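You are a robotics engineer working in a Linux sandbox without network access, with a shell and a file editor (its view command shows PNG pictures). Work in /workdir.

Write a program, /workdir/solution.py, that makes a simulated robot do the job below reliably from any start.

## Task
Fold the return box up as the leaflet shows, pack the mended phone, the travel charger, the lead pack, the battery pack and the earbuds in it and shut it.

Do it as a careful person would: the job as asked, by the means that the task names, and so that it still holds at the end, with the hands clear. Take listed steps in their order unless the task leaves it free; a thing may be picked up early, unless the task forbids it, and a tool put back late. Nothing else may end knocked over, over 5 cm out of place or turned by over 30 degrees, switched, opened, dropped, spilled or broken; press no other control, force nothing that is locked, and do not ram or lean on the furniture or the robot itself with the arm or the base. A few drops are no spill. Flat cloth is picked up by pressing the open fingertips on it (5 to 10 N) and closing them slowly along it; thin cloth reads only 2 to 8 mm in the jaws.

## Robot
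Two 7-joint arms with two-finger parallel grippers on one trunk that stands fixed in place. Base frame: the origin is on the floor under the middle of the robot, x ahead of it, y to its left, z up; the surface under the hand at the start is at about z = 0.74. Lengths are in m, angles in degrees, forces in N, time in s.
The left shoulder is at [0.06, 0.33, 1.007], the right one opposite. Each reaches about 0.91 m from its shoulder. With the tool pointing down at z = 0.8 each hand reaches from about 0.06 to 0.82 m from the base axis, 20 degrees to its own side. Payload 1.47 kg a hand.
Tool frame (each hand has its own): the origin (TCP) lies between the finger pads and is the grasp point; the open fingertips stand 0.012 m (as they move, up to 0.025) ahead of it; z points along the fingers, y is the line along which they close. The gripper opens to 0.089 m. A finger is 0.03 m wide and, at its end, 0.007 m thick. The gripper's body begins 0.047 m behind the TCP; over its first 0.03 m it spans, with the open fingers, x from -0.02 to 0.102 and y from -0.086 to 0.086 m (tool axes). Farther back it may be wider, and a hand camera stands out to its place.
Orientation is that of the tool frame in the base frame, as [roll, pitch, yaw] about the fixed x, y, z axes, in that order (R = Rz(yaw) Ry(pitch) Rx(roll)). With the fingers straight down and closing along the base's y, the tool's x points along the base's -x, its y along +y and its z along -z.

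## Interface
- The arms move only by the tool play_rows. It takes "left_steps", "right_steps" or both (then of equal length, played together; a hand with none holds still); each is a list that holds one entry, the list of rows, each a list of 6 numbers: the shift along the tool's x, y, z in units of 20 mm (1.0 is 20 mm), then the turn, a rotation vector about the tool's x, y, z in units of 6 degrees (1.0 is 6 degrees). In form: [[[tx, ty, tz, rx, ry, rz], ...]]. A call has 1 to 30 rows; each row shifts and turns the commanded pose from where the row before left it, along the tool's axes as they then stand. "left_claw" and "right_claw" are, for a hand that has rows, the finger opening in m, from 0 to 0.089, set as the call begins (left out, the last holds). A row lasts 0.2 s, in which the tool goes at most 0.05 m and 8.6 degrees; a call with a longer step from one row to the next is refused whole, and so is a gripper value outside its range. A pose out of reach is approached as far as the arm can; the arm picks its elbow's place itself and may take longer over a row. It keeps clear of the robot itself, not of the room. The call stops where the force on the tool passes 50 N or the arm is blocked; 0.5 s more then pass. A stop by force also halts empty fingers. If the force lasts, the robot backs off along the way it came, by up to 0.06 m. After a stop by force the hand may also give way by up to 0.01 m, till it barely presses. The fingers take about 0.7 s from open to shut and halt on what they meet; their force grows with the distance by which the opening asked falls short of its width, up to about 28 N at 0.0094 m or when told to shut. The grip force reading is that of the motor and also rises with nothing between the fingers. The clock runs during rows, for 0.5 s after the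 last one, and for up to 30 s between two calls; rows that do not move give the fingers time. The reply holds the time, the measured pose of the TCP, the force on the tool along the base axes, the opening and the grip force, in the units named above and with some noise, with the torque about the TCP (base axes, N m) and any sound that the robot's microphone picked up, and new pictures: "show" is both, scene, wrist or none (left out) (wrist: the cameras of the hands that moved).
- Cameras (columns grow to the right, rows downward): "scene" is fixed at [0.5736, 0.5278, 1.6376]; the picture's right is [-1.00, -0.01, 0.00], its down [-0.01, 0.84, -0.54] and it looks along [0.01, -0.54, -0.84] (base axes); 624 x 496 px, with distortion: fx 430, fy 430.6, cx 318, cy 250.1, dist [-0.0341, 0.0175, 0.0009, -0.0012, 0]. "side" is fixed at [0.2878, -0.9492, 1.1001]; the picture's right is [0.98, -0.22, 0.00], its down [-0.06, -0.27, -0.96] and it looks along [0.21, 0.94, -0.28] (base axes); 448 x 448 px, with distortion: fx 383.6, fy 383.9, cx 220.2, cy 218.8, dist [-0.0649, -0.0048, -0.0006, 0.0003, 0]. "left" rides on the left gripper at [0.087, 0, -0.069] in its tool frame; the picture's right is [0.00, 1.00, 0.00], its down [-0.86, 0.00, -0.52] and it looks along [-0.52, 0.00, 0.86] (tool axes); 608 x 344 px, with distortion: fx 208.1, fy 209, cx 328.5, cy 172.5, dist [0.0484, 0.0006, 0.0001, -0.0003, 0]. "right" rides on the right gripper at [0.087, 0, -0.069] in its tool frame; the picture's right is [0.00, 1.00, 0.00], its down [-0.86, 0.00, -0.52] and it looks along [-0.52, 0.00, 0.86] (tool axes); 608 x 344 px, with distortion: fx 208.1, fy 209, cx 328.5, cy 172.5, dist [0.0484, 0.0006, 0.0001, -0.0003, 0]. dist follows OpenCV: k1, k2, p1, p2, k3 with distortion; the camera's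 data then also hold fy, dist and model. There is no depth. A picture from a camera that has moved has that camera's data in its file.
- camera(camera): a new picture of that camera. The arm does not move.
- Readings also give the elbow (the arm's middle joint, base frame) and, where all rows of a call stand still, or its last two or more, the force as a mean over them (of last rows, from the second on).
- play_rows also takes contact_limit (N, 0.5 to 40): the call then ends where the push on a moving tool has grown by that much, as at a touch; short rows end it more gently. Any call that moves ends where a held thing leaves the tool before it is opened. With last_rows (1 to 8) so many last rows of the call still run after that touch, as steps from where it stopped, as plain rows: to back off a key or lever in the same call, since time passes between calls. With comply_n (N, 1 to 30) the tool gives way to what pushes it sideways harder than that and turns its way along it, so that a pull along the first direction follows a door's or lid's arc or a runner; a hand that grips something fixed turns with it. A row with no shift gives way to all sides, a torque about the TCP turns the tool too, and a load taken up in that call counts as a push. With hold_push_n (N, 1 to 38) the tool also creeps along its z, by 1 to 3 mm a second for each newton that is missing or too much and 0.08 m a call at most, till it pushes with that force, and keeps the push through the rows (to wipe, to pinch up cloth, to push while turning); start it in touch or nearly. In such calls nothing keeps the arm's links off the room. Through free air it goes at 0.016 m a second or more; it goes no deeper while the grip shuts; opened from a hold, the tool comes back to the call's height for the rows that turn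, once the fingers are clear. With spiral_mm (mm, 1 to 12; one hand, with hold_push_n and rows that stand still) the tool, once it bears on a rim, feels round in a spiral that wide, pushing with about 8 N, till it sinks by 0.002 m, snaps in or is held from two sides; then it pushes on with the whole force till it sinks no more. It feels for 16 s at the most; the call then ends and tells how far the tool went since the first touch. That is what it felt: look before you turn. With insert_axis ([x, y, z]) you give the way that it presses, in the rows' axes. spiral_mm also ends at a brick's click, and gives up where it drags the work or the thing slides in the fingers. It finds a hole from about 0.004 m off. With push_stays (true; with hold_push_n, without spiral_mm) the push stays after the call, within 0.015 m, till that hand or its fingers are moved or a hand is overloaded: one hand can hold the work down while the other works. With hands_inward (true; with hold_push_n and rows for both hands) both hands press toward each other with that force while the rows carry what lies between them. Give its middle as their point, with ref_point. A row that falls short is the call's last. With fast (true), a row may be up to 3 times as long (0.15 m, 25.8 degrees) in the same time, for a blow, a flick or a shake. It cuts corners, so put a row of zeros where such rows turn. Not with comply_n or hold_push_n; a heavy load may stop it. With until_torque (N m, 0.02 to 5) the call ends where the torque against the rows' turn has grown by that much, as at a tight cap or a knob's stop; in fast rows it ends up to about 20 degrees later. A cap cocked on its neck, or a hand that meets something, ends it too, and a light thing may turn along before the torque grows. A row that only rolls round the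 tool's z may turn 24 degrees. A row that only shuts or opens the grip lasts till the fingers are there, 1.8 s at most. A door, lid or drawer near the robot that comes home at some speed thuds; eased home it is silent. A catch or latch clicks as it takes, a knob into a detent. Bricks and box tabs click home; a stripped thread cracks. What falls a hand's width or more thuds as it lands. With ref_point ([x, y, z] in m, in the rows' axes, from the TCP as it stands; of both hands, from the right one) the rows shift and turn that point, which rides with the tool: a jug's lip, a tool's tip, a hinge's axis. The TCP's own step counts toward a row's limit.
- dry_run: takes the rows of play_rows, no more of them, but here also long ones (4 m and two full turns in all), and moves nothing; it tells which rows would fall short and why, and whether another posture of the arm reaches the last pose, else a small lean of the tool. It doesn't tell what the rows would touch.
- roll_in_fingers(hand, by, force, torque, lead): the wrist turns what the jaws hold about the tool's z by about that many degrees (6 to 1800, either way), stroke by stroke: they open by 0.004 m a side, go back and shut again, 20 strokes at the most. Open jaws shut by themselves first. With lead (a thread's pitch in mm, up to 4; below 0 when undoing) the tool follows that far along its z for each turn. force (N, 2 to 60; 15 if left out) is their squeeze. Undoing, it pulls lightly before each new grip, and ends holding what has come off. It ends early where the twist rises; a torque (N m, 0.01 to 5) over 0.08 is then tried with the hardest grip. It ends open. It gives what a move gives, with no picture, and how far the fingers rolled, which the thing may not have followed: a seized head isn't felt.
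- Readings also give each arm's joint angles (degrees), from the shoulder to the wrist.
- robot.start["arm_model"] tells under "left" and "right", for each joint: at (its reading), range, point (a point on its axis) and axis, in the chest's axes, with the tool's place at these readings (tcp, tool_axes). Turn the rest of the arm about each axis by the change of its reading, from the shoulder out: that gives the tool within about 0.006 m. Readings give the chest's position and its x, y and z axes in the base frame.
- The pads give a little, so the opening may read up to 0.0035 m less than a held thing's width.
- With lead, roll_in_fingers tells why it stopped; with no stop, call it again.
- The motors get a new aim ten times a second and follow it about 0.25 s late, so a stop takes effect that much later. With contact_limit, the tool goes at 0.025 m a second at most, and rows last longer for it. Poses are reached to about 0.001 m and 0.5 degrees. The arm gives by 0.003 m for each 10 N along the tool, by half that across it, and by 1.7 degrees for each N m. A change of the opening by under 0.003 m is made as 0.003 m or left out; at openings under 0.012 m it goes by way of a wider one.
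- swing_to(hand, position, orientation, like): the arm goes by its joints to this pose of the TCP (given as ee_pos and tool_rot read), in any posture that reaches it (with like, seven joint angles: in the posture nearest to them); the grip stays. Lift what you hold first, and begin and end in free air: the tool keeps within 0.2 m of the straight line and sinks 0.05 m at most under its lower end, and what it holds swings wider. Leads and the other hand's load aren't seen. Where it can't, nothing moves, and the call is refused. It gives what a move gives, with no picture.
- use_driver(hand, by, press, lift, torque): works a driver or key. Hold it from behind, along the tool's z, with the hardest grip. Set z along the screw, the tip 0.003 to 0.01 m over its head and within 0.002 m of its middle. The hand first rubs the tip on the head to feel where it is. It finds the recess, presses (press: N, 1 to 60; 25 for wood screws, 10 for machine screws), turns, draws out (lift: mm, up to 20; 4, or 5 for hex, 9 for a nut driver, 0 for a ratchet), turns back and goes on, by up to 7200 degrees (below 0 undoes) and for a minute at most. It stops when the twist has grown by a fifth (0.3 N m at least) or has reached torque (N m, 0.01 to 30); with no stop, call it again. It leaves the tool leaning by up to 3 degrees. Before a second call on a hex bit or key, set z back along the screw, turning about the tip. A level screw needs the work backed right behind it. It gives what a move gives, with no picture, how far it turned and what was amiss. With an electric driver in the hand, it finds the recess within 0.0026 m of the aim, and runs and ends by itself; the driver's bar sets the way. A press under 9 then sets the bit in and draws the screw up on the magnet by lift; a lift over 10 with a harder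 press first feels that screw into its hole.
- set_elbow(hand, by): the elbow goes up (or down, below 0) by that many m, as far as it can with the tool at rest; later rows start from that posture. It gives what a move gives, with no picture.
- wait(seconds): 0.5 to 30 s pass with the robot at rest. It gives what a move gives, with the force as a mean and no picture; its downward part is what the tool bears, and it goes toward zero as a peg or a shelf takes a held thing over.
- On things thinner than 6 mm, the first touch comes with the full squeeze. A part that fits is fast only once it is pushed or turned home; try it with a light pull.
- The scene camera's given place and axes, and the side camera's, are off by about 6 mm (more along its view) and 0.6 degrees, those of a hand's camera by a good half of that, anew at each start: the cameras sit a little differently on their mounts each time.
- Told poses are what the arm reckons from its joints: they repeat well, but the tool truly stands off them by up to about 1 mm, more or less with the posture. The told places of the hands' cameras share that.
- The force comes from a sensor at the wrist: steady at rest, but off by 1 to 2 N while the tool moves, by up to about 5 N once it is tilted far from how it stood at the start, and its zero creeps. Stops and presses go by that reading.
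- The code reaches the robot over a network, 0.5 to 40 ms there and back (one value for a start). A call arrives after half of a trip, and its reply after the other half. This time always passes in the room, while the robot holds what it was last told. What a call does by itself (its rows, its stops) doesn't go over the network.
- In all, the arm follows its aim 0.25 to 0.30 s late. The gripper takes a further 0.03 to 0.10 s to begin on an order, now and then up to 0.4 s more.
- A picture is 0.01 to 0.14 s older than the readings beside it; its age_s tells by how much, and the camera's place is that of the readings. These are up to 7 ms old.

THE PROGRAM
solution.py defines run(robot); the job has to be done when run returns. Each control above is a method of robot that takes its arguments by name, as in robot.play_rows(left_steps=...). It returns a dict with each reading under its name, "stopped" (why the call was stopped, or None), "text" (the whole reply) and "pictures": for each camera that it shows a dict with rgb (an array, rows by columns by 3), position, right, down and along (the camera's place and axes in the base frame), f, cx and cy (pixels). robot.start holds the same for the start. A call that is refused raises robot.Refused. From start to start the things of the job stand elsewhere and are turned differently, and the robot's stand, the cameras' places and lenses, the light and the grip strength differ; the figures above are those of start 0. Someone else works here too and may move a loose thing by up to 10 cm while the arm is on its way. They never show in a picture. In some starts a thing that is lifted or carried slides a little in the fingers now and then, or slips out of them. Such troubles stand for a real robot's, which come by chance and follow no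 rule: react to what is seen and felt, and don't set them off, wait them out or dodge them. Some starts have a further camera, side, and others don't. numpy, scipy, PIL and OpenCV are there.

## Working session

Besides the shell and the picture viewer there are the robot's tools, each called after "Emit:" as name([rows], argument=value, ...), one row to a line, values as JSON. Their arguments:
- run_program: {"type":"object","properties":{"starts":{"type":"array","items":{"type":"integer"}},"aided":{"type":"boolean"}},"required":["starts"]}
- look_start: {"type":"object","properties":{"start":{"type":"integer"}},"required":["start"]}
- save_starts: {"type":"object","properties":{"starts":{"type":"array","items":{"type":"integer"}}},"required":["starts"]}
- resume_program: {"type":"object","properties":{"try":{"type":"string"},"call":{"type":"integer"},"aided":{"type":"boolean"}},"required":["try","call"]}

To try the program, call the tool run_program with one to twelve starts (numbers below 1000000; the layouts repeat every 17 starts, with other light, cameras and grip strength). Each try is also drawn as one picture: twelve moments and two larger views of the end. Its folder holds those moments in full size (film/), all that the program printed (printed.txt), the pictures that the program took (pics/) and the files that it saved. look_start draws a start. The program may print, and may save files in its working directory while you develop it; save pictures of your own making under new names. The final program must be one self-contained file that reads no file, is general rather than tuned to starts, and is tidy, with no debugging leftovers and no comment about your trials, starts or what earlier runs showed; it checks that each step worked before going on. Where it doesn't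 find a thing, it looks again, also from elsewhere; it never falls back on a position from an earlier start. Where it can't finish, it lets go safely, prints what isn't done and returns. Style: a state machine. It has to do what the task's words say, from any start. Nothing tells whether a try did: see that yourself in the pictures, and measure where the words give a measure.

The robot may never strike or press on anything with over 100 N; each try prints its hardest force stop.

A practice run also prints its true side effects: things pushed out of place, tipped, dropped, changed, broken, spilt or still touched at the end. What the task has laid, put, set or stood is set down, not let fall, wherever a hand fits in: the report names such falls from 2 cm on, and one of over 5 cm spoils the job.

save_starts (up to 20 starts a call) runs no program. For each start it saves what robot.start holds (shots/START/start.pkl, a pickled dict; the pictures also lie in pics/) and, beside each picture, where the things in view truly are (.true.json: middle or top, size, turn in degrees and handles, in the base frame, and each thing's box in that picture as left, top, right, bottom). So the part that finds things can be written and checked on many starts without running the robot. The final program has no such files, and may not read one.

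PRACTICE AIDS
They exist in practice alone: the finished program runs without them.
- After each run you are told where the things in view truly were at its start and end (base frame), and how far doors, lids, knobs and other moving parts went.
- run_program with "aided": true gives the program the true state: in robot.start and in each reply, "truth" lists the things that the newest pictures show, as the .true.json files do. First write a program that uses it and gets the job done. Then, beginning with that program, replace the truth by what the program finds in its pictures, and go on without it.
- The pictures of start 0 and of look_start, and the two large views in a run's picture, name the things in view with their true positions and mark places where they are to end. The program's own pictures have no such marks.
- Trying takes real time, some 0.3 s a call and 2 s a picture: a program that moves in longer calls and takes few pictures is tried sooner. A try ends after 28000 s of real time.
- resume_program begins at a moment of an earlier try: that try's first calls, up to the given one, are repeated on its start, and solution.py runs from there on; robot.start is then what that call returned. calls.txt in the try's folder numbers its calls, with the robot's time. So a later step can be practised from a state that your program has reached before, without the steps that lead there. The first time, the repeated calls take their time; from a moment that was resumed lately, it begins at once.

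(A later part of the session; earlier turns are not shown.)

```bash
cd /workdir && cat src/c_*.py src/d_*.py src/e_*.py
```

```text
# ---------------------------------------------------------------- pictures

WOOD_TINT = (0.26, -0.42)


def tint_of(rgb):
    """Colour without brightness: log(red / green) and log(blue / green)."""
    logs = np.log(rgb)
    return logs[..., ::2] - logs[..., 1:2]


def wood_colour(rgb):
    pixels = rgb[::4, ::4].reshape(-1, 3)
    pixels = pixels[(pixels[:, 1] > 45) & (pixels[:, 0] < 250)]
    tints, centre = tint_of(pixels), np.array(WOOD_TINT)
    for window in (0.2, 0.12, 0.08, 0.08):
        near = length(tints - centre, axis=1) < window
        if near.sum() < 50:
            return np.exp([WOOD_TINT[0], 0, WOOD_TINT[1]]) * np.median(rgb[..., 1]) * 0.7
        centre = np.median(tints[near], 0)
    return np.exp([centre[0], 0, centre[1]]) * np.median(pixels[near, 1])


def sample(image, pixels):
    pixels = pixels.astype(np.float32)
    return cv2.remap(image, pixels[..., 0], pixels[..., 1], cv2.INTER_LINEAR)


def fill(mask, points, value=1):
    hull = cv2.convexHull(np.round(np.clip(points, -3000, 3000) * 16).astype(np.int32))
    cv2.fillConvexPoly(mask, hull, value, cv2.LINE_8, 4)
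    return mask


def disc(radius):
    return cv2.getStructuringElement(cv2.MORPH_ELLIPSE, (2 * radius + 1,) * 2)


class View:
    """A hand camera's picture, in colours relative to the bench's wood.

    `mount` is the correction of the camera's told place (shift, turn), shared by all its pictures.
    """

    def __init__(self, picture, tool, opening, mount):
        rgb = np.asarray(picture['rgb'], np.float32)[..., :3] + 1
        self.colour = cv2.GaussianBlur((rgb / wood_colour(rgb)).astype(np.float32), (0, 0), 0.6)
        self.white = self.colour[..., 2] - self.colour[..., 0]
        self.card = np.clip(self.white / self.colour[..., 0] * 4 - 2, -1, 1)
        self.red, self.blue = np.moveaxis(tint_of(self.colour), -1, 0)
        axes = np.transpose([picture['right'], picture['down'], picture['along']])
        self.told = frame(np.multiply(picture['position'], 1000) - BENCH_HEIGHT * UP,
                          Rotation.from_matrix(axes).as_matrix())
        self.focal = np.array([picture['f'], picture.get('fy', picture['f'])])
        self.centre = np.array([picture['cx'], picture['cy']])
        self.distortion = picture.get('dist', (0, 0, 0, 0, 0))
        self.tool, self.mount = tool, mount
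        self.fingers = np.zeros(rgb.shape[:2], np.uint8)
        for block in finger_blocks(opening):
            fill(self.fingers, self.project(carry(tool, block)))
        self.clear = 1 - cv2.dilate(self.fingers, disc(7))
        self.clear[:3] = self.clear[-12:] = self.clear[:, :3] = self.clear[:, -3:] = 0

    @property
    def camera(self):
        return self.told @ frame(self.mount[:3], rotation(self.mount[3:]))

    def project(self, points):
        local = carry(inverse(self.camera), points)
        x, y = np.moveaxis(np.clip(local[..., :2] / np.maximum(local[..., 2:], 1), -3, 3), -1, 0)
        k1, k2, p1, p2, k3 = self.distortion
        r2 = x * x + y * y
        radial = 1 + r2 * (k1 + r2 * (k2 + r2 * k3))
        return self.centre + self.focal * np.stack([
            x * radial + 2 * p1 * x * y + p2 * (r2 + 2 * x * x),
            y * radial + 2 * p2 * x * y + p1 * (r2 + 2 * y * y)], -1)

    def on_level(self, pixel, height):
        """The points at that height which show at pixels."""
        ray = cv2.undistortPoints(np.reshape((pixel - self.centre) / self.focal, (-1, 1, 2)),
                                  np.eye(3), np.array(self.distortion, float)).reshape(np.shape(pixel))
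        ray, eye = np.insert(ray, 2, 1, -1) @ self.camera[:3, :3].T, self.camera[:3, 3]
        return eye + ray * (height - eye[2]) / np.minimum(ray[..., 2:], -1e-3)

    def sees(self, points):
        return sample(self.clear, self.project(points)[None])[0] > 0

    def from_above(self, image):
        """The image laid out on the bench's grid, and where it tells anything."""
        pixels = self.project(GRID)
        return sample(image, pixels), sample(self.clear, pixels) > 0


CELL = 4.0
GRID_ORIGIN = np.array([100.0, -680.0, 0.0])
GRID = GRID_ORIGIN + CELL * np.moveaxis(np.mgrid[:230, :340, :1][..., 0], 0, -1)


def cells_of(points):
    """(column, row) on the bench's grid."""
    return ((points - GRID_ORIGIN) / CELL)[..., 1::-1]


# ---------------------------------------------------------------- seeing the box

def panel_outlines(box, folds):
    frames = panel_frames(folds)
    return [carry(box @ frames[name], np.insert(part.outline, 2, CARD / 2, 1)) for name, part in PANELS.items()]


def find_box(views, folds):
    """The box's rough pose, by laying its shape over the bench's white patches."""
    total, count = 0, 0
    for view in views:
        white, seen = view.from_above(view.card)
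        total, count = total + white * seen, count + seen
    white = (total / np.maximum(count, 1)).astype(np.float32)
    half, best = 80, (0, None)
    padded = np.pad(white, half)
    for yaw in range(-60, 61, 3):
        shape = np.zeros((2 * half + 1,) * 2, np.uint8)
        for outline in panel_outlines(planar(0, 0, yaw), folds):
            fill(shape, outline[:, 1::-1] / CELL + half)
        shape = cv2.morphologyEx(shape, cv2.MORPH_CLOSE, disc(1))
        ring = cv2.dilate(shape, disc(5)) - shape
        template = (shape / shape.sum() - ring / ring.sum()).astype(np.float32) / 2
        _, score, _, (column, row) = cv2.minMaxLoc(cv2.matchTemplate(padded, template, cv2.TM_CCORR))
        if score > best[0]:
            best = score, planar(*GRID[row, column, :2], yaw)
    return best[1] if best[0] > 0.4 else None


def outline_samples(name):
    """Points along a panel's outline, their outward normals, and which of them lie on creases."""
    part = PANELS[name]
    points, normals = [], []
    for start, end in zip(part.outline, np.roll(part.outline, -1, 0)):
        span = length(end - start)
        normal = unit((end - start) @ [[0, 1], [-1, 0]])
        normal *= np.sign(normal @ (start - part.outline.mean(0)))
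        for along in np.linspace(4, span - 4, int(span / 6)):
            points.append(np.r_[start + (end - start) * along / span, CARD / 2])
            normals.append(np.r_[normal, 0])
    points, normals = np.array(points), np.array(normals)
    joined = [other for key, other in PANELS.items() if key == part.parent or other.parent == name]
    return points, normals, np.any([within(other.outline, points + normals / 2) for other in joined], 0)


SAMPLES = {name: outline_samples(name) for name in PANELS}
PANEL_NAMES = list(PANELS)


def first_hit(frames, eye, targets):
    """The index of the first panel on the ray from the eye through each target, or -1."""
    nearest, which = np.full(len(targets), np.inf), np.full(len(targets), -1)
    for index, (name, part) in enumerate(PANELS.items()):
        back = inverse(frames[name])
        start = carry(back, eye)
        rays = carry(back, targets) - start
        share = (CARD / 2 - start[2]) / np.where(abs(rays[:, 2]) < 1e-6, 1e-6, rays[:, 2])
        hit = (share > 0) & (share < nearest) & within(part.outline, start + rays * share[:, None])
        nearest[hit], which[hit] = share[hit], index
    return which


def visible_outline(view, box, folds, names):
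    """Where the named panels should show white against something else.

    Returns each point's panel, its flat coordinates, its pixel and the outward normal in the picture.
    """
    frames, eye = panel_frames(folds), carry(inverse(box), view.camera[:3, 3])
    parts = []
    for name in names:
        points, normals, creased = SAMPLES[name]
        rays = unit(carry(inverse(frames[name]), eye) - points)
        across = unit(np.cross(np.cross(UP, normals), rays))
        across *= np.sign(np.sum(across * normals, 1, keepdims=True))
        flat = points + CARD / 2 * np.where(creased[:, None], across, np.sign(rays[:, 2:]) * UP)
        cut_shows = ~creased & (np.sum(rays * normals, 1) > 0.6)
        turn = frames[name][:3, :3].T
        parts.append((np.full(len(flat), PANEL_NAMES.index(name)), flat, carry(frames[name], flat),
                      across @ turn, np.cross(UP, normals) @ turn, cut_shows, abs(rays[:, 2]) > 0.2))
    index, flat, point, across, along, cut_shows, steep = map(np.concatenate, zip(*parts))
    inside, *outside = np.split(first_hit(frames, eye, np.concatenate([point + k * across for k in (-2.5, 2, 5)])), 3)
    pixel, ahead, beside = view.project(carry(box, [point, point + along, point + across]))
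    normal = unit((ahead - pixel) @ [[0, 1], [-1, 0]])
    normal *= np.sign(np.sum(normal * (beside - pixel), 1, keepdims=True))
    keep = steep & (inside == index) & ((np.max(outside, 0) < 0) | (cut_shows & (point[:, 2] > 10)))
    keep &= sample(view.clear, pixel[None])[0] > 0
    return index[keep], flat[keep], pixel[keep], normal[keep]


def snap(image, pixel, normal, reach):
    """How far along each normal the image falls most steeply, and whether it clearly does."""
    if not len(pixel):
        return np.zeros(0), np.zeros(0, bool)
    steps = np.arange(-reach - 1.5, reach + 1.6, 0.5)
    line = pixel[:, None] + steps[:, None] * normal[:, None]
    tangent = (normal @ [[0, 1], [-1, 0]])[:, None]
    profile = sum(sample(image, line + side * tangent) for side in (-1.2, 0, 1.2)) / 3
    drop = profile[:, :-4] - profile[:, 4:]
    rows, peak = np.arange(len(drop)), 1 + np.argmax(drop[:, 1:-1], 1)
    before, top, after = (drop[rows, peak + k] for k in (-1, 0, 1))
    fine = np.clip((after - before) / np.maximum(4 * top - 2 * before - 2 * after, 1e-6), -0.5, 0.5)
    return steps[peak + 2] + fine / 2, (top > 0.13) & (top >= before) & (top >= after)


def fit_box(views, box, folds, reaches, names=PANELS, mounts=()):
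    """Fits the box's pose, and the given camera mounts, to the named panels' outlines."""
    frames = np.array([panel_frames(folds)[name] for name in PANELS])
    for reach in reaches:
        marks = []
        for view in views:
            index, flat, pixel, normal = visible_outline(view, box, folds, names)
            offset, found = snap(view.white, pixel, normal, reach)
            points = carry(frames[index], flat[:, None])[:, 0]
            marks.append((points[found], (pixel + offset[:, None] * normal)[found], normal[found]))
        start = np.concatenate([place_of(box), *mounts])

        def adopt(values):
            for mount, new in zip(mounts, values[3:].reshape(-1, 6)):
                mount[:] = new
            return planar(*values[:3])

        def misfit(change):
            pose = adopt(start + change)
            errors = [np.sum((view.project(carry(pose, points)) - target) * normal, 1)
                      for view, (points, target, normal) in zip(views, marks)]
            return np.concatenate([change / 10, *(mount / (8, 8, 8, 0.8, 0.8, 0.8) for mount in mounts), *errors])

        box = adopt(start + least_squares(misfit, 0 * start, loss='cauchy', f_scale=reach / 4,
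                                          x_scale='jac', max_nfev=12, ftol=1e-4).x)
    return box


def agreement(views, box, folds, names=PANELS):
    """The share of the named panels' outlines that shows where it should."""
    found = np.concatenate([snap(view.white, *visible_outline(view, box, folds, names)[2:],
                                 round(500 / view.camera[2, 3] + 0.5))[1] for view in views])
    return found.sum() / max(len(found), 30)


def refit_box(views, box, folds, names=PANELS):
    """The box's pose if it lies within a finger's width of the given one, else None."""
    fits = [fit_box(views, box, folds, reaches, names) for reaches in ((4, 2), (12, 5, 2))]
    score, best = max(((agreement(views, fit, folds, names), fit) for fit in fits), key=lambda pair: pair[0])
    return best if score > 0.55 else None


def cover(views, box, folds):
    """How much more card than bench the pictures show inside the box's shape."""
    outlines, total = panel_outlines(box, folds), 0
    splits = np.cumsum([len(outline) for outline in outlines])[:-1]
    for view in views:
        shape = np.zeros_like(view.clear)
        for pixels in np.split(view.project(np.concatenate(outlines)), splits):
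            fill(shape, pixels)
        total += np.sum(view.card, where=shape & view.clear > 0)
    return total


def scan_places(views, box, folds, pitches):
    """The box's rough pose after it has been pushed about."""
    for pitch in pitches:
        steps = np.arange(-2, 3) * pitch
        box = max((box @ planar(*values) for values in corners(steps, steps, steps[1:-1] / 2)),
                  key=lambda pose: cover(views, pose, folds))
    return box


def scan_folds(views, box, folds, expected):
    """The angles of some creases that explain the pictures best; one that is about as expected counts as such."""
    def merit(angles):
        return cover(views, box, {**folds, **angles}) - 0.6 * sum(abs(angles[name] - expected[name]) for name in angles)

    results = []
    for angles in (expected, {name: folds.get(name, 0) for name in expected}):
        for spread, pitch in ((60, 12), (12, 3)):
            for name in expected:
                angles = max(({**angles, name: angle} for angle in angles[name] + np.arange(-spread, spread + 1, pitch)
                              if -45 * name.endswith('ear') - 3 < angle < max(expected[name], 87) + 10), key=merit)
        results.append(angles)
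    return {name: expected[name] if abs(angle - expected[name]) < 6.5 else angle
            for name, angle in max(results, key=merit).items()}


def measure_box(views, box, folds, expected):
    """The box's pose and its creases' angles after work on the expected ones, or None."""
    shapes = folds, {**folds, **expected}
    for pitches in ((8, 4, 2), (40, 20, 8, 4)):
        results = []
        for start in (box, *(scan_places(views, box, shape, pitches) for shape in shapes)):
            fit = refit_box(views, start, {**folds, **scan_folds(views, start, folds, expected)})
            if fit is not None:
                results.append((fit, {**folds, **scan_folds(views, fit, folds, expected)}))
        if results:
            return max(results, key=lambda result: cover(views, *result))
    return None


# ---------------------------------------------------------------- seeing the things

Sighting = namedtuple('Sighting', 'pose support share')


def contrast(view, name):
    """An image in which a thing is brighter than both the wood and the card."""
    if name == 'earbuds':
        return 1.1 * view.red + 0.7 * view.blue
    return view.colour @ np.float32({'mended phone': (-0.8, 0, 0.2), 'travel charger': (-0.8, 0, 0),
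                                     'lead pack': (2, -2, 0), 'battery pack': (-1, 0.3, 0)}[name])


def stain(view, name):
    """The pixels that have a thing's colour."""
    red, blue, bright = view.red, view.blue, view.colour[..., 1]
    return {
        'mended phone': (blue - red > 0.8) & (blue > 0.45) & (bright < 1.3),
        'travel charger': (bright < 0.7) & (blue > 0.17) & (blue - red < 0.85) & (red > -0.5),
        'earbuds': (red > -0.03) & (blue > 0.25),
        'lead pack': (red > 0.1) & (blue < 0.15),
        'battery pack': (red < -0.5) & (blue < 0.45),
    }[name].astype(np.uint8) * view.clear


def silhouette(view, name, pose):
    """Points on a thing's outline in the picture: in its own frame, as pixels, and their normals."""
    hull = HULLS[name]
    pixels = view.project(carry(pose, hull))
    order = cv2.convexHull(pixels.astype(np.float32), returnPoints=False).ravel()
    order = np.r_[order, order[0]]
    run = np.r_[0, np.cumsum(length(np.diff(pixels[order], axis=0), axis=1))]
    stations = np.linspace(0, run[-1], 64, endpoint=False)
    points, ahead = (np.stack([np.interp(stations + lead, run, axis) for axis in hull[order].T], 1)
                     for lead in (0, 0.1))
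    pixel, ahead = view.project(carry(pose, [points, ahead]))
    normal = unit((ahead - pixel) @ [[0, 1], [-1, 0]])
    return points, pixel, normal * np.sign(np.sum(normal * (pixel - pixel.mean(0)), 1, keepdims=True))


def fit_thing(view, name, pose_at, start, stiffness, reaches=(5, 3, 2)):
    """Fits a thing's outline to the picture's edges. `pose_at` makes its pose from the fitted values."""
    values = start = np.array(start, float)
    _, pixel, normal = silhouette(view, name, pose_at(start))
    light = np.median(sample(view.colour[..., 0], (pixel + 6 * normal)[None]))
    image = contrast(view, name) * (1.3 if name == 'earbuds' else 1.2 / np.clip(light, 0.3, 1))
    for reach in (*reaches, None):
        points, pixel, normal = silhouette(view, name, pose_at(values))
        offset, found = snap(image, pixel, normal, reach or 2)
        shown = sample(view.clear, pixel[None])[0] > 0
        found &= shown
        if reach is None:
            return Sighting(pose_at(values), found.sum() / max(shown.sum(), 1), shown.mean())
        target = (pixel + offset[:, None] * normal)[found]

        def misfit(change):
            pixels = view.project(carry(pose_at(start + change), points[found]))
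            return np.r_[np.sum((pixels - target) * normal[found], 1), change * stiffness]

        values = start + least_squares(misfit, values - start, loss='cauchy', f_scale=reach / 3,
                                       x_scale='jac', max_nfev=10, ftol=1e-3).x


def best_match(view, name, spot):
    """The place and yaw near a spot at which a thing's outline parts the picture most sharply."""
    image = contrast(view, name)
    height = THINGS[name].size[2] / 2
    middle = view.project(spot + height * UP)
    scale = view.focal[0] / length(spot - view.camera[:3, 3])
    shifts = corners(*[np.linspace(-1, 1, 21) * scale * max(THINGS[name].size) * 0.3] * 2)
    best = -np.inf, None
    for yaw in range(0, 180, 10):
        _, pixel, normal = silhouette(view, name, shifted(planar(0, 0, yaw), spot))
        pixel, normal = pixel[::2] + shifts[:, None], normal[::2] * max(1.5, 2.5 * scale)
        drop = np.clip(sample(image, pixel - normal) - sample(image, pixel + normal), -0.3, 0.3)
        scores = np.where(sample(view.clear, pixel) > 0, drop, 0.08).mean(1)
        if scores.max() > best[0]:
            best = scores.max(), (*view.on_level(middle + shifts[scores.argmax()], spot[2] + height)[:2], yaw)
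    return best[1]


def coloured_spots(view, name):
    """The points on the bench at which a picture shows a patch of a thing's colour and size."""
    size = THINGS[name].size
    _, _, boxes, middles = cv2.connectedComponentsWithStats(
        cv2.morphologyEx(cv2.medianBlur(stain(view, name), 3), cv2.MORPH_CLOSE, disc(3)))
    for (_, _, wide, high, area), middle in zip(boxes[1:], middles[1:]):
        spot = view.on_level(middle, size[2] * 0.7)
        scale = view.focal[0] / ((spot - view.camera[:3, 3]) @ view.camera[:3, 2])
        if area > 0.08 * size[0] * size[1] * scale ** 2 and max(wide, high) < 2 * length(size) * scale:
            yield spot


def sightings(view, name, level_at, hints):
    """Whatever in a picture has the colour and shape of a thing that lies flat on the bench or the card."""
    coloured = stain(view, name)
    plain = (abs(view.red + 0.1) < 0.27) & (view.blue < 0.55) & (view.colour[..., 1] > 0.25) & (coloured == 0)
    for spot in (*coloured_spots(view, name), *(spot for spot in hints if view.sees(spot[None])[0])):
        level = level_at(spot)
        if level is None:
            continue
        sighting = fit_thing(view, name, lambda values: shifted(planar(*values), level * UP),
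                             best_match(view, name, np.r_[spot[:2], level]), 0.01)
        if sighting.support < 0.6 or sighting.share < 0.55:
            continue
        inside = fill(np.zeros_like(coloured), view.project(carry(sighting.pose, HULLS[name])))
        ring = (cv2.dilate(inside, disc(6)) - cv2.dilate(inside, disc(3))) & view.clear
        rim = (cv2.dilate(inside, disc(3)) - cv2.erode(inside, disc(1))) & view.clear
        is_screen = name == 'travel charger' and stain(view, 'mended phone')[rim > 0].mean() > 0.15
        if coloured[inside & view.clear > 0].mean() > 0.1 and plain[ring > 0].mean() > 0.6 and not is_screen:
            yield sighting


def find_thing(views, name, level_at, known):
    """A thing's pose: the nearest sighting among those that agree best, or None.

    `known` tells where things last lay. The phone's dark screen is easily taken for the charger.
    """
    hints = [known[name][:3, 3]] if name in known else []
    found = [(sighting, length(sighting.pose[:3, 3] - view.camera[:3, 3]))
             for view in views for sighting in sightings(view, name, level_at, hints)]
    if name == 'travel charger' and 'mended phone' in known:
        phone = thing_block('mended phone', known['mended phone'])
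        found = [entry for entry in found if gap(entry[0].pose[:3, 3], *phone) > 8]

    def merit(entry):
        votes = sum((other.support - 0.6) * other.share for other, _ in found
                    if mismatch(other.pose, entry[0].pose)[0] < 20)
        return votes + entry[0].support * entry[0].share - entry[1] / 1000

    return max(found, key=merit)[0].pose if found else None


# ---------------------------------------------------------------- the bench

class Bench:
    """The bench's front edge and back wall, and the room that its furnishings leave."""

    LEAFLET_SLANT = 0.45
    LEAFLET_DEPTH = 245.0
    LOW_HEIGHT = 82.0
    STAND_FRONT = 175.0

    def __init__(self, views):
        total, count = 0, 0
        for view in views:
            wood = (abs(view.red) < 0.07) & (abs(view.blue) < 0.12) & (view.colour[..., 1] > 0.3)
            wood = cv2.morphologyEx(cv2.medianBlur(wood.astype(np.uint8), 3), cv2.MORPH_OPEN, disc(3))
            wood, seen = view.from_above(wood.astype(np.float32))
            total, count = total + wood * seen, count + seen
        share = total / np.maximum(count, 1)
        rise = np.convolve(np.sum(share > 0.7, 1), (1, 1, 1, -1, -1, -1), 'same')
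        front = np.argmax(rise[:100])
        self.edge, self.wall = GRID[[front, front + 110 + np.argmin(rise[front + 110:])], 0, 0]
        self.bare = (share > 0.15) | (GRID[..., 0] < self.edge + 12)
        self.distance = np.full(share.shape, np.inf)

    def map_furnishings(self, box, things):
        """Takes all that is neither bare wood, nor the blank, nor one of the things, for furnishings."""
        loose = np.zeros(self.bare.shape, np.uint8)
        for outline in panel_outlines(box, {}) + [carry(pose, HULLS[name] * 1.3) for name, pose in things.items()]:
            fill(loose, cells_of(outline))
        free = cv2.morphologyEx(cv2.dilate(loose, disc(3)) | self.bare, cv2.MORPH_CLOSE, disc(2))
        self.distance = CELL * np.subtract(*(cv2.distanceTransform(mask, cv2.DIST_L2, 5) for mask in (free, 1 - free)))

    def room(self, points):
        """How far points are from the furnishings: leaflets that lean on the wall, and low things before them."""
        foot = points - points[..., 2:] * (self.LEAFLET_SLANT, 0, 0)
        cells = cells_of(foot).round().astype(int)
        row, column = (np.clip(cells[..., 1 - axis], 0, size - 1) for axis, size in enumerate(self.distance.shape))
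        overhead = np.minimum(points[..., 2] - self.LOW_HEIGHT, self.wall - self.LEAFLET_DEPTH - foot[..., 0])
        return np.minimum(np.maximum(self.distance[row, column], overhead), self.wall - points[..., 0])

    def cropped(self, view):
        """The view, with whatever is white among the furnishings no longer taken for card."""
        rows, columns = np.indices(view.clear.shape)
        view.card[self.room(view.on_level(np.stack([columns, rows], -1), 0)) < 8] = 0
        return view
```

```bash
cd /workdir && cat src/f_*.py; cat dbg.py; cat off.py; cat ov.sh seg.sh f.sh sl.sh; cat sub.py
```

```text
# ---------------------------------------------------------------- tool poses in the box frame

class Crease:
    """The tool poses that put a fingertip's edge against the panel beyond a crease."""

    def __init__(self, point, outward, span, heading):
        self.point, self.span = np.r_[point, 0.0], span
        self.outward, self.axes = np.array([cos(outward), sin(outward), 0]), attitude(heading)

    def at(self, out, height, opening=0.0):
        edge = -(self.outward @ self.axes)[:2] * (FINGER_HALF_WIDTH, FINGER_THICKNESS + opening / 2)
        return fingertip(self.point + out * self.outward + height * UP, self.axes, opening, edge)

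    def arc(self, angle, radius):
        return self.at(radius * cos(angle), radius * sin(angle) + np.interp(angle, (60, 180), (0, CARD)))

    def beside(self, height):
        return self.at(self.span + 6, height)


# One hand works the crease while the other holds the blank down at `hold`, with a `drift` that
# readies it for the worker's push. Card springs back, so a panel is bent well past its place.
Fold = namedtuple('Fold', 'hand crease hold force drift preload peak')
FOLDS = {
    'front wall': Fold('left', Crease((-61.5, 62.5), 180, 101.5, 90),
                       fingertip((20, -50, 0), attitude(0, 0, -14)), 30, (-2, 0, 0), 8, None),
    'flap': Fold('left', Crease((221.4, 10), 0, 38.5, 90),
                 fingertip((125, 0, 0), attitude(-90, -25)), 30, (2, 0, 0), 14, 110),
    **{f'{hand} {part}': Fold(hand, Crease((u, v * sign), 90 * sign, span, -90 * sign),
                              fingertip((hold_u, -hold_v * sign, 0), attitude(0, 0, -12 * sign)),
                              28, (0, 2 * sign, 0), 12, peak)
       for hand, sign in SIGN.items()
       for part, u, v, span, hold_u, hold_v, peak in (('side', -15, 111.5, 47.2, 20, 62, 152),
                                                      ('wing', 179, 107.8, 38, 175, 58, 160))},
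}
FRONT_PANELS = ('front wall', 'wall top', 'inner wall', 'left tab', 'right tab')
EARS = {'back': 1, 'front': -1}
EAR_PEAKS = {'back': 135, 'front': 152}
LID_HINGE = np.array([61.5, 0, 48.6])
LID_DEPTH = 112.7
FLAP_DEPTH = 39.0
TUCK_OPENING = 70.0
FLOOR_HOLD = fingertip((20, -20, 0), attitude(-90, -10, -15))
WALL_PRESS = fingertip((-57, -45, 57), attitude(0, 0, -10))
SIDE_GRIP = frame((0, 111.5, 42), attitude(0))
WING_GRIP = frame((168, 106, 31), attitude(0))
LOOKOUT = {hand: fingertip((50, 120 * sign, 190), attitude(0, -20)) for hand, sign in SIGN.items()}
CLOSE_UPS = [{hand: fingertip((10, 115 * sign, height), attitude(heading * sign)) for hand, sign in SIGN.items()}
             for height, heading in ((90, 0), (110, 85))]
FAR_LOOKOUT = {hand: fingertip((510, 170 * sign, 210), attitude(0, -36)) for hand, sign in SIGN.items()}
ASIDE = {hand: fingertip((400, 430 * sign, 220), attitude(0)) for hand, sign in SIGN.items()}
REST = {hand: fingertip((400, 300 * sign, 220), attitude(0)) for hand, sign in SIGN.items()}


def behind_ear(hand, ear, angle):
    """The pose in which the fingers lie against the outside of an upright side's ear at that angle.

    They lean away from it and touch it low down; higher up they would tip the side and wedge the ear.
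    """
    sign, end = SIGN[hand], EARS[ear]
    axes = attitude(-sign * (90 if ear == 'front' else 135), 0, sign * np.interp(angle, (55, 125), (14, -12)))
    along = np.array([end * cos(angle), -sign * sin(angle), 0])
    outward = np.array([end * sin(angle), sign * cos(angle), 0])
    fingers = np.r_[corners((-15, 15), (-7, 7), (0,)), corners((-15, 15), (-11, 11), (-35,))] @ axes.T
    root = np.array([58 * end, 111.5 * sign, 10])
    return fingertip(root + 36 * along + (CARD / 2 - np.min(fingers @ outward)) * outward, axes)


def astride(u, height, opening=0.0, lean=0.0):
    """The pose that puts one fingertip on the inner wall while the other is outside the front wall."""
    return fingertip((u, 62.5, height), attitude(90, -lean), opening, (0, opening / 2))


def lid_pusher(u, height, lean=0):
    return fingertip((u, 20, height), attitude(0, 0, lean), edge=(-FINGER_HALF_WIDTH, 0))


def on_lid(angle, radius):
    """The pose that holds the lid at that angle from the upright, leaning aside for the other hand."""
    u, _, height = LID_HINGE + rotation((0, -angle, 0)) @ (CARD / 2, 0, radius)
    return lid_pusher(u, height, min(25, angle / 2))


def tucker(u, height, lean=0):
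    return fingertip((u, 0, height), attitude(180, lean), TUCK_OPENING, (-FINGER_HALF_WIDTH, 0))


def lifted_wing(angle, rise=0.0):
    return hinged(PANELS['back wall'].hinge, (0, -1, 0), angle) @ shifted(WING_GRIP, rise * UP)


# ---------------------------------------------------------------- the steps of the job

State = enum.Enum('State', 'SURVEY LOOK PARK SLIDE SIDE FRONT_WALL FOLD RAISE_LID PACK SHUT RECOVER DONE')

# folds: the angle at which the step leaves each crease, and the least that counts as done.
# poses: the (hand, pose) pairs for which the step needs reach and room.
# settles: the angles to which the step brings creases that were folded before.
Step = namedtuple('Step', 'name state folds poses settles', defaults=[{}])


def fold_poses(name):
    hand, crease, hold = FOLDS[name][:3]
    return [(hand, crease.beside(0)), (hand, crease.beside(80)), (OTHER[hand], hold)]


def side_step(hand):
    sweeps = [(hand, behind_ear(hand, ear, angle)) for ear in EARS for angle in (-45, -20, 10, 60)]
    return Step(f'{hand} side', State.SIDE,
                {f'{hand} side': (84, 66), **{f'{hand} {ear} ear': (83, 50) for ear in EARS}},
                fold_poses(f'{hand} side') + sweeps)


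SHUT_POSES = [('left', lid_pusher(205, 160)), ('left', lid_pusher(205, 70)), ('left', lifted_wing(0)),
              ('right', tucker(-90, 40, -22)), ('right', tucker(-85, 78))]
STEPS = [
    side_step('left'), side_step('right'),
    Step('front wall', State.FRONT_WALL, {'front wall': (89.3, 78), 'wall top': (88, 0), 'inner wall': (91, 0)},
         fold_poses('front wall'), {'front wall': 89.3, 'wall top': 88, 'inner wall': 91,
                                    **{f'{hand} {part}': 89.5 for hand in HANDS for part in ('side', 'front ear')}}),
    *(Step(name, State.FOLD, {name: angles}, fold_poses(name))
      for name, angles in (('left wing', (95, 78)), ('right wing', (95, 78)), ('flap', (55, 35)))),
    Step('raising the lid', State.RAISE_LID, {'back wall': (37, 30)}, SHUT_POSES, {'left wing': 90}),
    Step('packing', State.PACK, {'back wall': (37, 0)}, SHUT_POSES),
    Step('keeping the lid raised', State.RAISE_LID, {'back wall': (37, 30)}, SHUT_POSES),
    Step('shutting the lid', State.SHUT, {'back wall': (87.3, 80), 'lid': (92.7, 86), 'flap': (87, 0)}, SHUT_POSES),
]


# ================================================================ practice recorder (not part of the program)
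import inspect, pickle, builtins, traceback
np.set_printoptions(precision=1, suppress=True, linewidth=200)
def say(*a):
    with open('log.txt', 'a') as f: builtins.print(*a, file=f)
def print(*a):
    say('PRINT', *a); builtins.print(*a)
class Recorder:
    def __init__(s, robot):
        s.r = robot; s.Refused = robot.Refused; s.start = robot.start; s.calls = []; s.truth = {}; s.fresh = set(); s.last = {}; s.jobs = {}
        s.keep('start', {}, robot.start)
    def box(s):
        b = s.truth.get('return box')
        if not b: return None
        return planar(b['centre'][0] * 1000, b['centre'][1] * 1000, (b['yaw'] + 180) % 180 - 90)
    def thing(s, n):
        t = s.truth[n]; return frame((t['centre'][0] * 1000, t['centre'][1] * 1000, (t['centre'][2] - t['size'][2] / 2) * 1000 - 740), rotation((0, 0, t['yaw'])))
    def keep(s, name, args, o):
        s.last.update(o); tr = o.get('truth')
        if tr:
            if isinstance(tr, dict): tr = tr.get('things', tr)
            s.fresh = {t['name'] for t in tr}; s.truth.update({t['name']: t for t in tr})
        c = {**s.last, 'pictures': None, **o}
        c['pictures'] = {k: {**p, 'rgb': cv2.imencode('.png', np.asarray(p['rgb']))[1]} for k, p in (o.get('pictures') or {}).items()}
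        s.calls.append((name, args, c, dict(s.truth)))
    def state(s):
        ab = lambda k: ''.join(w[0] for w in k.split()[2:]).upper()
        B = s.box()
        if B is None: return ''
        return '| ' + ' '.join(f"{ab(k)}{t['now']:.0f}" for k, t in s.truth.items() if 'now' in t and abs(t['now']) > 0.5 and k in s.fresh) + ' B(%.0f,%.0f,%.0f)' % tuple(place_of(B))
    def __getattr__(s, name):
        def call(**args):
            st = [f for f in inspect.stack(0)[1:] if not isinstance(f.frame.f_locals.get('self'), Arms) and not f.function.startswith('<') and f.function not in ('follow', 'together', 'g', 'view', 'lift', 'views_from')]
            o = getattr(s.r, name)(**args); s.keep(name, args, o)
            if name == 'camera': return o
            job = next((f.frame.f_locals['self'] for f in st if isinstance(f.frame.f_locals.get('self'), Job)), None)
            B = getattr(job, 'box', None)
            if B is None: B = np.eye(4)
            msg = f"#{BASE + len(s.calls) - 1} {o['clock']:.0f}s {st[0].function}:{st[0].lineno}"
            for h in HANDS:
                if name == 'play_rows' and h + '_steps' not in args: continue
                P = frame(np.array(s.last[h + '_ee_pos']) * 1000 - (0, 0, 740), Rotation.from_euler('xyz', s.last[h + '_tool_rot'], degrees=True).as_matrix())
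                w = s.last[h + '_width'] * 1000; p = carry(inverse(B) @ P, (0, 0, tip_depth(w))); F = B[:3, :3].T @ s.last[h + '_force']
                msg += f" {h[0].upper()}({p[0]:.0f},{p[1]:.0f},{p[2]:.1f}) F({F[0]:.0f},{F[1]:.0f},{F[2]:.0f})" + (f" w{w:.1f}" if w > 1 else '')
            extra = [l[:140] for l in o['text'].split('\n') if l and not l.startswith(('clock', 'left_', 'right_', 'chest', 'left joints allow', 'right joints allow', 'picture'))]
            if name != 'camera': say(msg, *extra, s.state())
            return o
        return call
    def dump(s):
        pickle.dump(s.calls, open('calls.pkl', 'wb')); pickle.dump(s.jobs, open('jobs.pkl', 'wb'))
def true_folds():
    return {(k[11:].replace('lid ', '') if k != 'return box lid' else 'lid'): t['now'] for k, t in REC.truth.items() if 'now' in t}
ASSIST = False
BASE = 0
def wrap(name, after):
    f = getattr(Job, name)
    def g(self, *a, **k):
        r = f(self, *a, **k)
        if REC.truth: after(self, r, *a)
        return r
    setattr(Job, name, g)
def _box(tag):
    def after(self, r, *a):
        e = place_of(inverse(REC.box()) @ self.box); tf = true_folds()
        bad = {k: (round(self.folds.get(k, 0)), round(v)) for k, v in tf.items() if abs(self.folds.get(k, 0) - v) > 8}
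        say(f'  {tag} {self.step.name} err', e, {k: v for k, v in bad.items() if 'ear' not in k or abs(v[0] - v[1]) > 20}, '' if r is not False else 'FAILED')
        if ASSIST:
            if length(e[:2]) > 3 or abs(e[2]) > 1.5: say('  ASSIST box', tag, self.step.name, e); self.box = REC.box()
            if tag == 'locate':
                for k, (nom, least) in self.step.folds.items():
                    if (self.folds.get(k, 0) >= least) != (tf[k] >= least): say('  ASSIST fold', k, self.folds.get(k, 0), tf[k]); self.folds[k] = tf[k]
    return after
wrap('track', _box('track')); wrap('locate', _box('locate'))
def _things(self, r, *a):
    say('  things', {n[:4]: '%.0f,%.0f' % mismatch(p, REC.thing(n)) for n, p in self.things.items() if n in REC.truth})
wrap('notice', _things)
wrap('transfer', lambda self, r, name, p: say('  placed', name, place_of(inverse(REC.box()) @ REC.thing(name)), '%.1f %.0f' % mismatch(REC.box() @ berth_of(name), REC.thing(name)), 'tilt', REC.truth[name]['tilt']))
wrap('plan', lambda self, r, name, src, g: say('  plan', name, f'{r.cost:.0f}', r.hand, r.width, place_of(src), angles_of(src @ r.grip, r.hand), place_of(r.goal)))
_look = Job.look
def look(self):
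    st = _look(self)
    say('STATE', st.name, self.steps and self.step.name, 'call', BASE + len(REC.calls) - 1, f"{REC.last['clock']:.0f}s", place_of(self.box), '->' if st in (State.SLIDE, State.PARK) else '', place_of(self.place) if st in (State.SLIDE, State.PARK) else '', [np.round(REC.last[h + '_joint angles']).astype(int).tolist() for h in HANDS])
    REC.jobs[BASE + len(REC.calls) - 1] = (st.name, pickle.dumps({k: (v.__dict__ if k == 'bench' else [t.name for t in v] if k == 'steps' else v) for k, v in self.__dict__.items() if k not in ('robot', 'arms')}))
    return st
Job.look = look
_run = run
def run(robot):
    global REC
    REC = Recorder(robot)
    try: _run(REC)
    except Exception: say(traceback.format_exc())
    finally: REC.dump()
from core import *
import pickle, glob, time
from mont import mont
np.set_printoptions(precision=1,suppress=True,linewidth=200)
def load(d): return pickle.load(open(d+'/calls.pkl','rb'))
def tool(o,h): return frame(np.multiply(o[h+'_ee_pos'],1000)-740*UP,Rotation.from_euler('xyz',o[h+'_tool_rot'],degrees=True).as_matrix())
def pic(o,h):
    p=dict(o['pictures'][h]); p['rgb']=cv2.imdecode(p['rgb'],1); return p
def views_of(call,mounts):
    o=call[2]
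    return [View(pic(o,h),tool(o,h),o[h+'_width']*1000,mounts[h]) for h in HANDS if h in o['pictures']]
def true_box(call):
    b=call[3]['return box']; return planar(b['centre'][0]*1000,b['centre'][1]*1000,(b['yaw']+180)%180-90)
def true_folds(call):
    return {k[11:].replace('lid ','') if k!='return box lid' else 'lid':t['now'] for k,t in call[3].items() if 'now' in t}
def true_thing(call,n):
    t=call[3][n]; return frame((t['centre'][0]*1000,t['centre'][1]*1000,(t['centre'][2]-t['size'][2]/2)*1000-740),rotation((0,0,t['yaw'])))
def job_at(d,call):
    J=pickle.load(open(d+'/jobs.pkl','rb')); k=max(k for k in J if k<=call); j=pickle.loads(J[k][1])
    bn=Bench.__new__(Bench); bn.__dict__=j['bench']; j['bench']=bn; return j
def rgb_of(v): return np.clip(v.colour*np.array([150,115,75]),0,255).astype(np.uint8)[...,::-1].copy()
def draw(v,box,f,k=1.5,names=PANELS):
    im=cv2.resize(rgb_of(v),None,fx=k,fy=k,interpolation=cv2.INTER_CUBIC)
    idx,flat,px,nm=visible_outline(v,box,f,names); off,found=snap(v.white,px,nm,1.5)
    for p,ok in zip(px,found): cv2.circle(im,tuple(np.round(p*k+(k-1)/2).astype(int)),2,(0,200,0) if ok else (0,0,255),-1)
    return im
#!/bin/bash
# overview of a run: states, troubles, clicks
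grep -v '^  things\|^  track' $1/log.txt | grep -v '^#' | sed 's/\[\[.*//; s/  */ /g' | cut -c1-${W:-150}
#!/bin/bash
# seg.sh RUN STATE_PATTERN [n]: the n-th stretch of the log that begins with that STATE line
awk -v pat="^STATE $2" -v n=${3:-1} '$0~pat{k++; if(k==n){p=1; print substr($0,1,70); next}} /^STATE/{if(p){print substr($0,1,70); exit}} p' $1/log.txt | sed 's/ [a-z_]*:[0-9]* / /; s/ [LR]BE[0-9-]*//g; s/-0,/0,/g; s/-0)/0)/g' | cut -c1-${W:-170}
#!/bin/bash
# drop the formed walls' angles from a log
sed 's/ [LR]FE[0-9]*//g; s/ [LR]S[0-9]*//g; s/ [FIW][WT][0-9]*//g; s/ B(.*//; s/stopped in row.*measured one/LEFT-TOOL/'
#!/bin/bash
# compact log: sl.sh RUN [from] [to]
sed -n "${2:-1},${3:-999}p" $1/log.txt | sed 's/ [a-z_]*:[0-9]* / /; s/ [LR]BE[0-9-]*//g; s/\[\[.*//; s/-0,/0,/g; s/-0)/0)/g' | cut -c1-${W:-170}
def sub(path, old, new):
    path = path if '/' in path or '.' in path else __import__('glob').glob(f'/workdir/src/{path}_*.py')[0]
    s=open(path).read(); assert s.count(old)==1, (path, old, s.count(old)); open(path,'w').write(s.replace(old,new))
def between(path, a, b, new):
    path = __import__('glob').glob(f'/workdir/src/{path}_*.py')[0]
    s=open(path).read(); assert s.count(a)==1, (a, s.count(a)); i=s.index(a); j=s.index(b, i+1); open(path,'w').write(s[:i]+new+s[j:])
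```

```bash
cd /workdir && ./ov.sh runs/054_start110 | head -70; echo ------; ./ov.sh runs/054_start113 | tail -48
```

```text
 locate left side err [ 1.1 -1.1 0. ] {} 
STATE SIDE left side call 21 23s [394.3 116.2 11. ] 
 locate left side err [ 1.1 -0.4 0.4] {} 
STATE SIDE right side call 49 88s [393.1 114.8 11.4] 
 locate right side err [ 1.7 -0.9 0.4] {} 
STATE PARK front wall call 78 153s [392.9 114.4 11.4] -> [369. 140. 4.] 
 plan mended phone 10 left 44 [594.7 313.4 22.6] [112.6 -5.4 12.9] [ 620. 440. -168.6]
PRINT PARK (front wall): the load left the fingers
 locate front wall err [ 2.1 -1.1 0.5] {} 
STATE SLIDE front wall call 92 176s [393.3 114.3 11.5] -> [369. 140. 4.] 
 locate front wall err [ 1.1 -0.4 0.1] {} 
STATE FRONT_WALL front wall call 102 191s [369.1 138.7 4.1] 
PRINT FRONT_WALL (front wall): the arm was held up: out of reach
 locate front wall err [ 2.2 -1.1 0.4] {} 
STATE FRONT_WALL front wall call 114 210s [370.2 138. 4.4] 
PRINT FRONT_WALL (front wall): the arm was held up: out of reach
 locate front wall err [ 3.1 -1.1 0.4] {} 
STATE FRONT_WALL front wall call 126 230s [371.2 139.1 4.4] 
PRINT FRONT_WALL (front wall): the arm was held up: out of reach
 locate front wall err [ 2.7 -1.3 0.5] {} 
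STATE FRONT_WALL front wall call 138 250s [370.8 138.9 4.5] 
PRINT FRONT_WALL (front wall): the arm was held up: out of reach
 locate front wall err [ 2. -1.3 0.6] {} 
STATE FRONT_WALL front wall call 150 270s [371.1 139.9 4.6] 
PRINT FRONT_WALL (front wall): the arm was held up: out of reach
 locate front wall err [ 2.7 -1.4 0.6] {} 
STATE FRONT_WALL front wall call 163 292s [371.8 140.8 4.6] 
PRINT FRONT_WALL (front wall): the arm was held up: out of reach
 locate front wall err [ 2.3 -1.3 0.6] {} 
STATE DONE front wall call 175 312s [372.4 141.8 4.6] 
PRINT Not done: front wall, left wing, right wing, flap, raising the lid, packing, keeping the lid raised, shutting the lid
------
 locate packing err [ 0.7 -1. 0.3] {} 
STATE PACK packing call 388 675s [374.7 81. -0.7] 
 plan battery pack 19 left 58 [393.2 134.2 161.1] [-108.9 4.5 13.2] [377.6 160. -0.7]
PRINT PACK (packing): the battery pack is not where it was
 locate packing err [ 0.9 -1. 0.3] {} 
STATE PACK packing call 401 695s [374.9 81. -0.7] 
 plan battery pack 41 left 58 [406.9 108.3 86.4] [-183.6 -14. 0.9] [377.8 159.9 -0.7]
PRINT PACK (packing): the battery pack is not where it was
 locate packing err [ 0.7 -0.8 0.3] {} 
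STATE PACK packing call 414 719s [374.7 81.2 -0.7] 
 plan battery pack 19 left 58 [393.2 134.1 161.1] [-108.9 4.5 13.2] [377.7 160.2 -0.7]
PRINT PACK (packing): the battery pack is not where it was
 locate packing err [ 0.7 -0.8 0.2] {} 
STATE PACK packing call 427 739s [374.7 81.2 -0.8] 
 plan battery pack 36 left 58 [416.1 108.5 89.6] [-180.4 14. -0.1] [377.7 160.2 -0.8]
 plan battery pack 38 left 58 [412.5 115.7 70.7] [-19.3 -13.2 4.6] [377.7 160.2 -0.8]
 plan battery pack 40 left 58 [403.9 108.1 92. ] [-178. 14. 0.5] [377.7 160.2 -0.8]
 plan battery pack 38 left 58 [411. 115.3 70.8] [-19.2 -13.2 4.6] [377.7 160.2 -0.8]
PRINT PACK (packing): the battery pack does not lie still
 locate packing err [ 0.9 -0.7 0.3] {} 
STATE PACK packing call 452 783s [374.9 81.3 -0.7] 
 plan battery pack 42 left 58 [405.8 103.7 88.4] [-181.6 -0. -0. ] [377.8 160.3 -0.7]
 plan battery pack 41 left 58 [404.8 90.8 90. ] [-180. 14. 0.] [377.8 160.3 -0.7]
 plan battery pack 39 left 58 [405.8 81.9 89. ] [-181. 14. -0.2] [377.8 160.3 -0.7]
PRINT PACK (packing): the fingers met something on the way down to the battery pack
 locate packing err [ 0.9 -0.8 0.3] {} 
STATE PACK packing call 477 819s [374.9 81.2 -0.7] 
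 plan battery pack 34 left 58 [416.3 108.2 90.4] [-179.6 14. 0.1] [377.9 160.1 -0.7]
PRINT PACK (packing): the battery pack is not where it was
 locate packing err [ 0.6 -0.9 0.3] {} 
STATE PACK packing call 490 843s [374.6 81.1 -0.7] 
 plan battery pack 19 left 58 [393.8 136.6 159.9] [-110.1 4.8 13.1] [377.6 160.1 -0.7]
PRINT PACK (packing): the battery pack is not where it was
 locate packing err [ 1. -1.1 0.3] {} 
STATE PACK packing call 503 863s [374.9 80.9 -0.7] 
 plan battery pack 19 left 58 [394.1 136.6 160.2] [-109.8 4.7 13.2] [377.9 159.9 -0.7]
PRINT PACK (packing): the battery pack is not where it was
 locate packing err [ 0.6 -1. 0.3] {} 
STATE PACK packing call 516 884s [374.6 81. -0.7] 
 plan battery pack 19 left 58 [393.9 136.4 160.1] [-109.9 4.8 13.2] [377.6 160. -0.7]
PRINT PACK (packing): the battery pack is not where it was
 locate packing err [ 0.7 -0.8 0.3] {} 
STATE PACK packing call 529 904s [374.7 81.2 -0.7] 
 plan battery pack 19 left 58 [393.6 136.9 160. ] [-110. 4.8 13.2] [377.6 160.2 -0.7]
PRINT PACK (packing): the battery pack is not where it was
 locate packing err [ 1.1 -0.9 0.3] {} 
STATE DONE packing call 542 922s [375.1 81.1 -0.7] 
PRINT Not done: packing, keeping the lid raised, shutting the lid
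```

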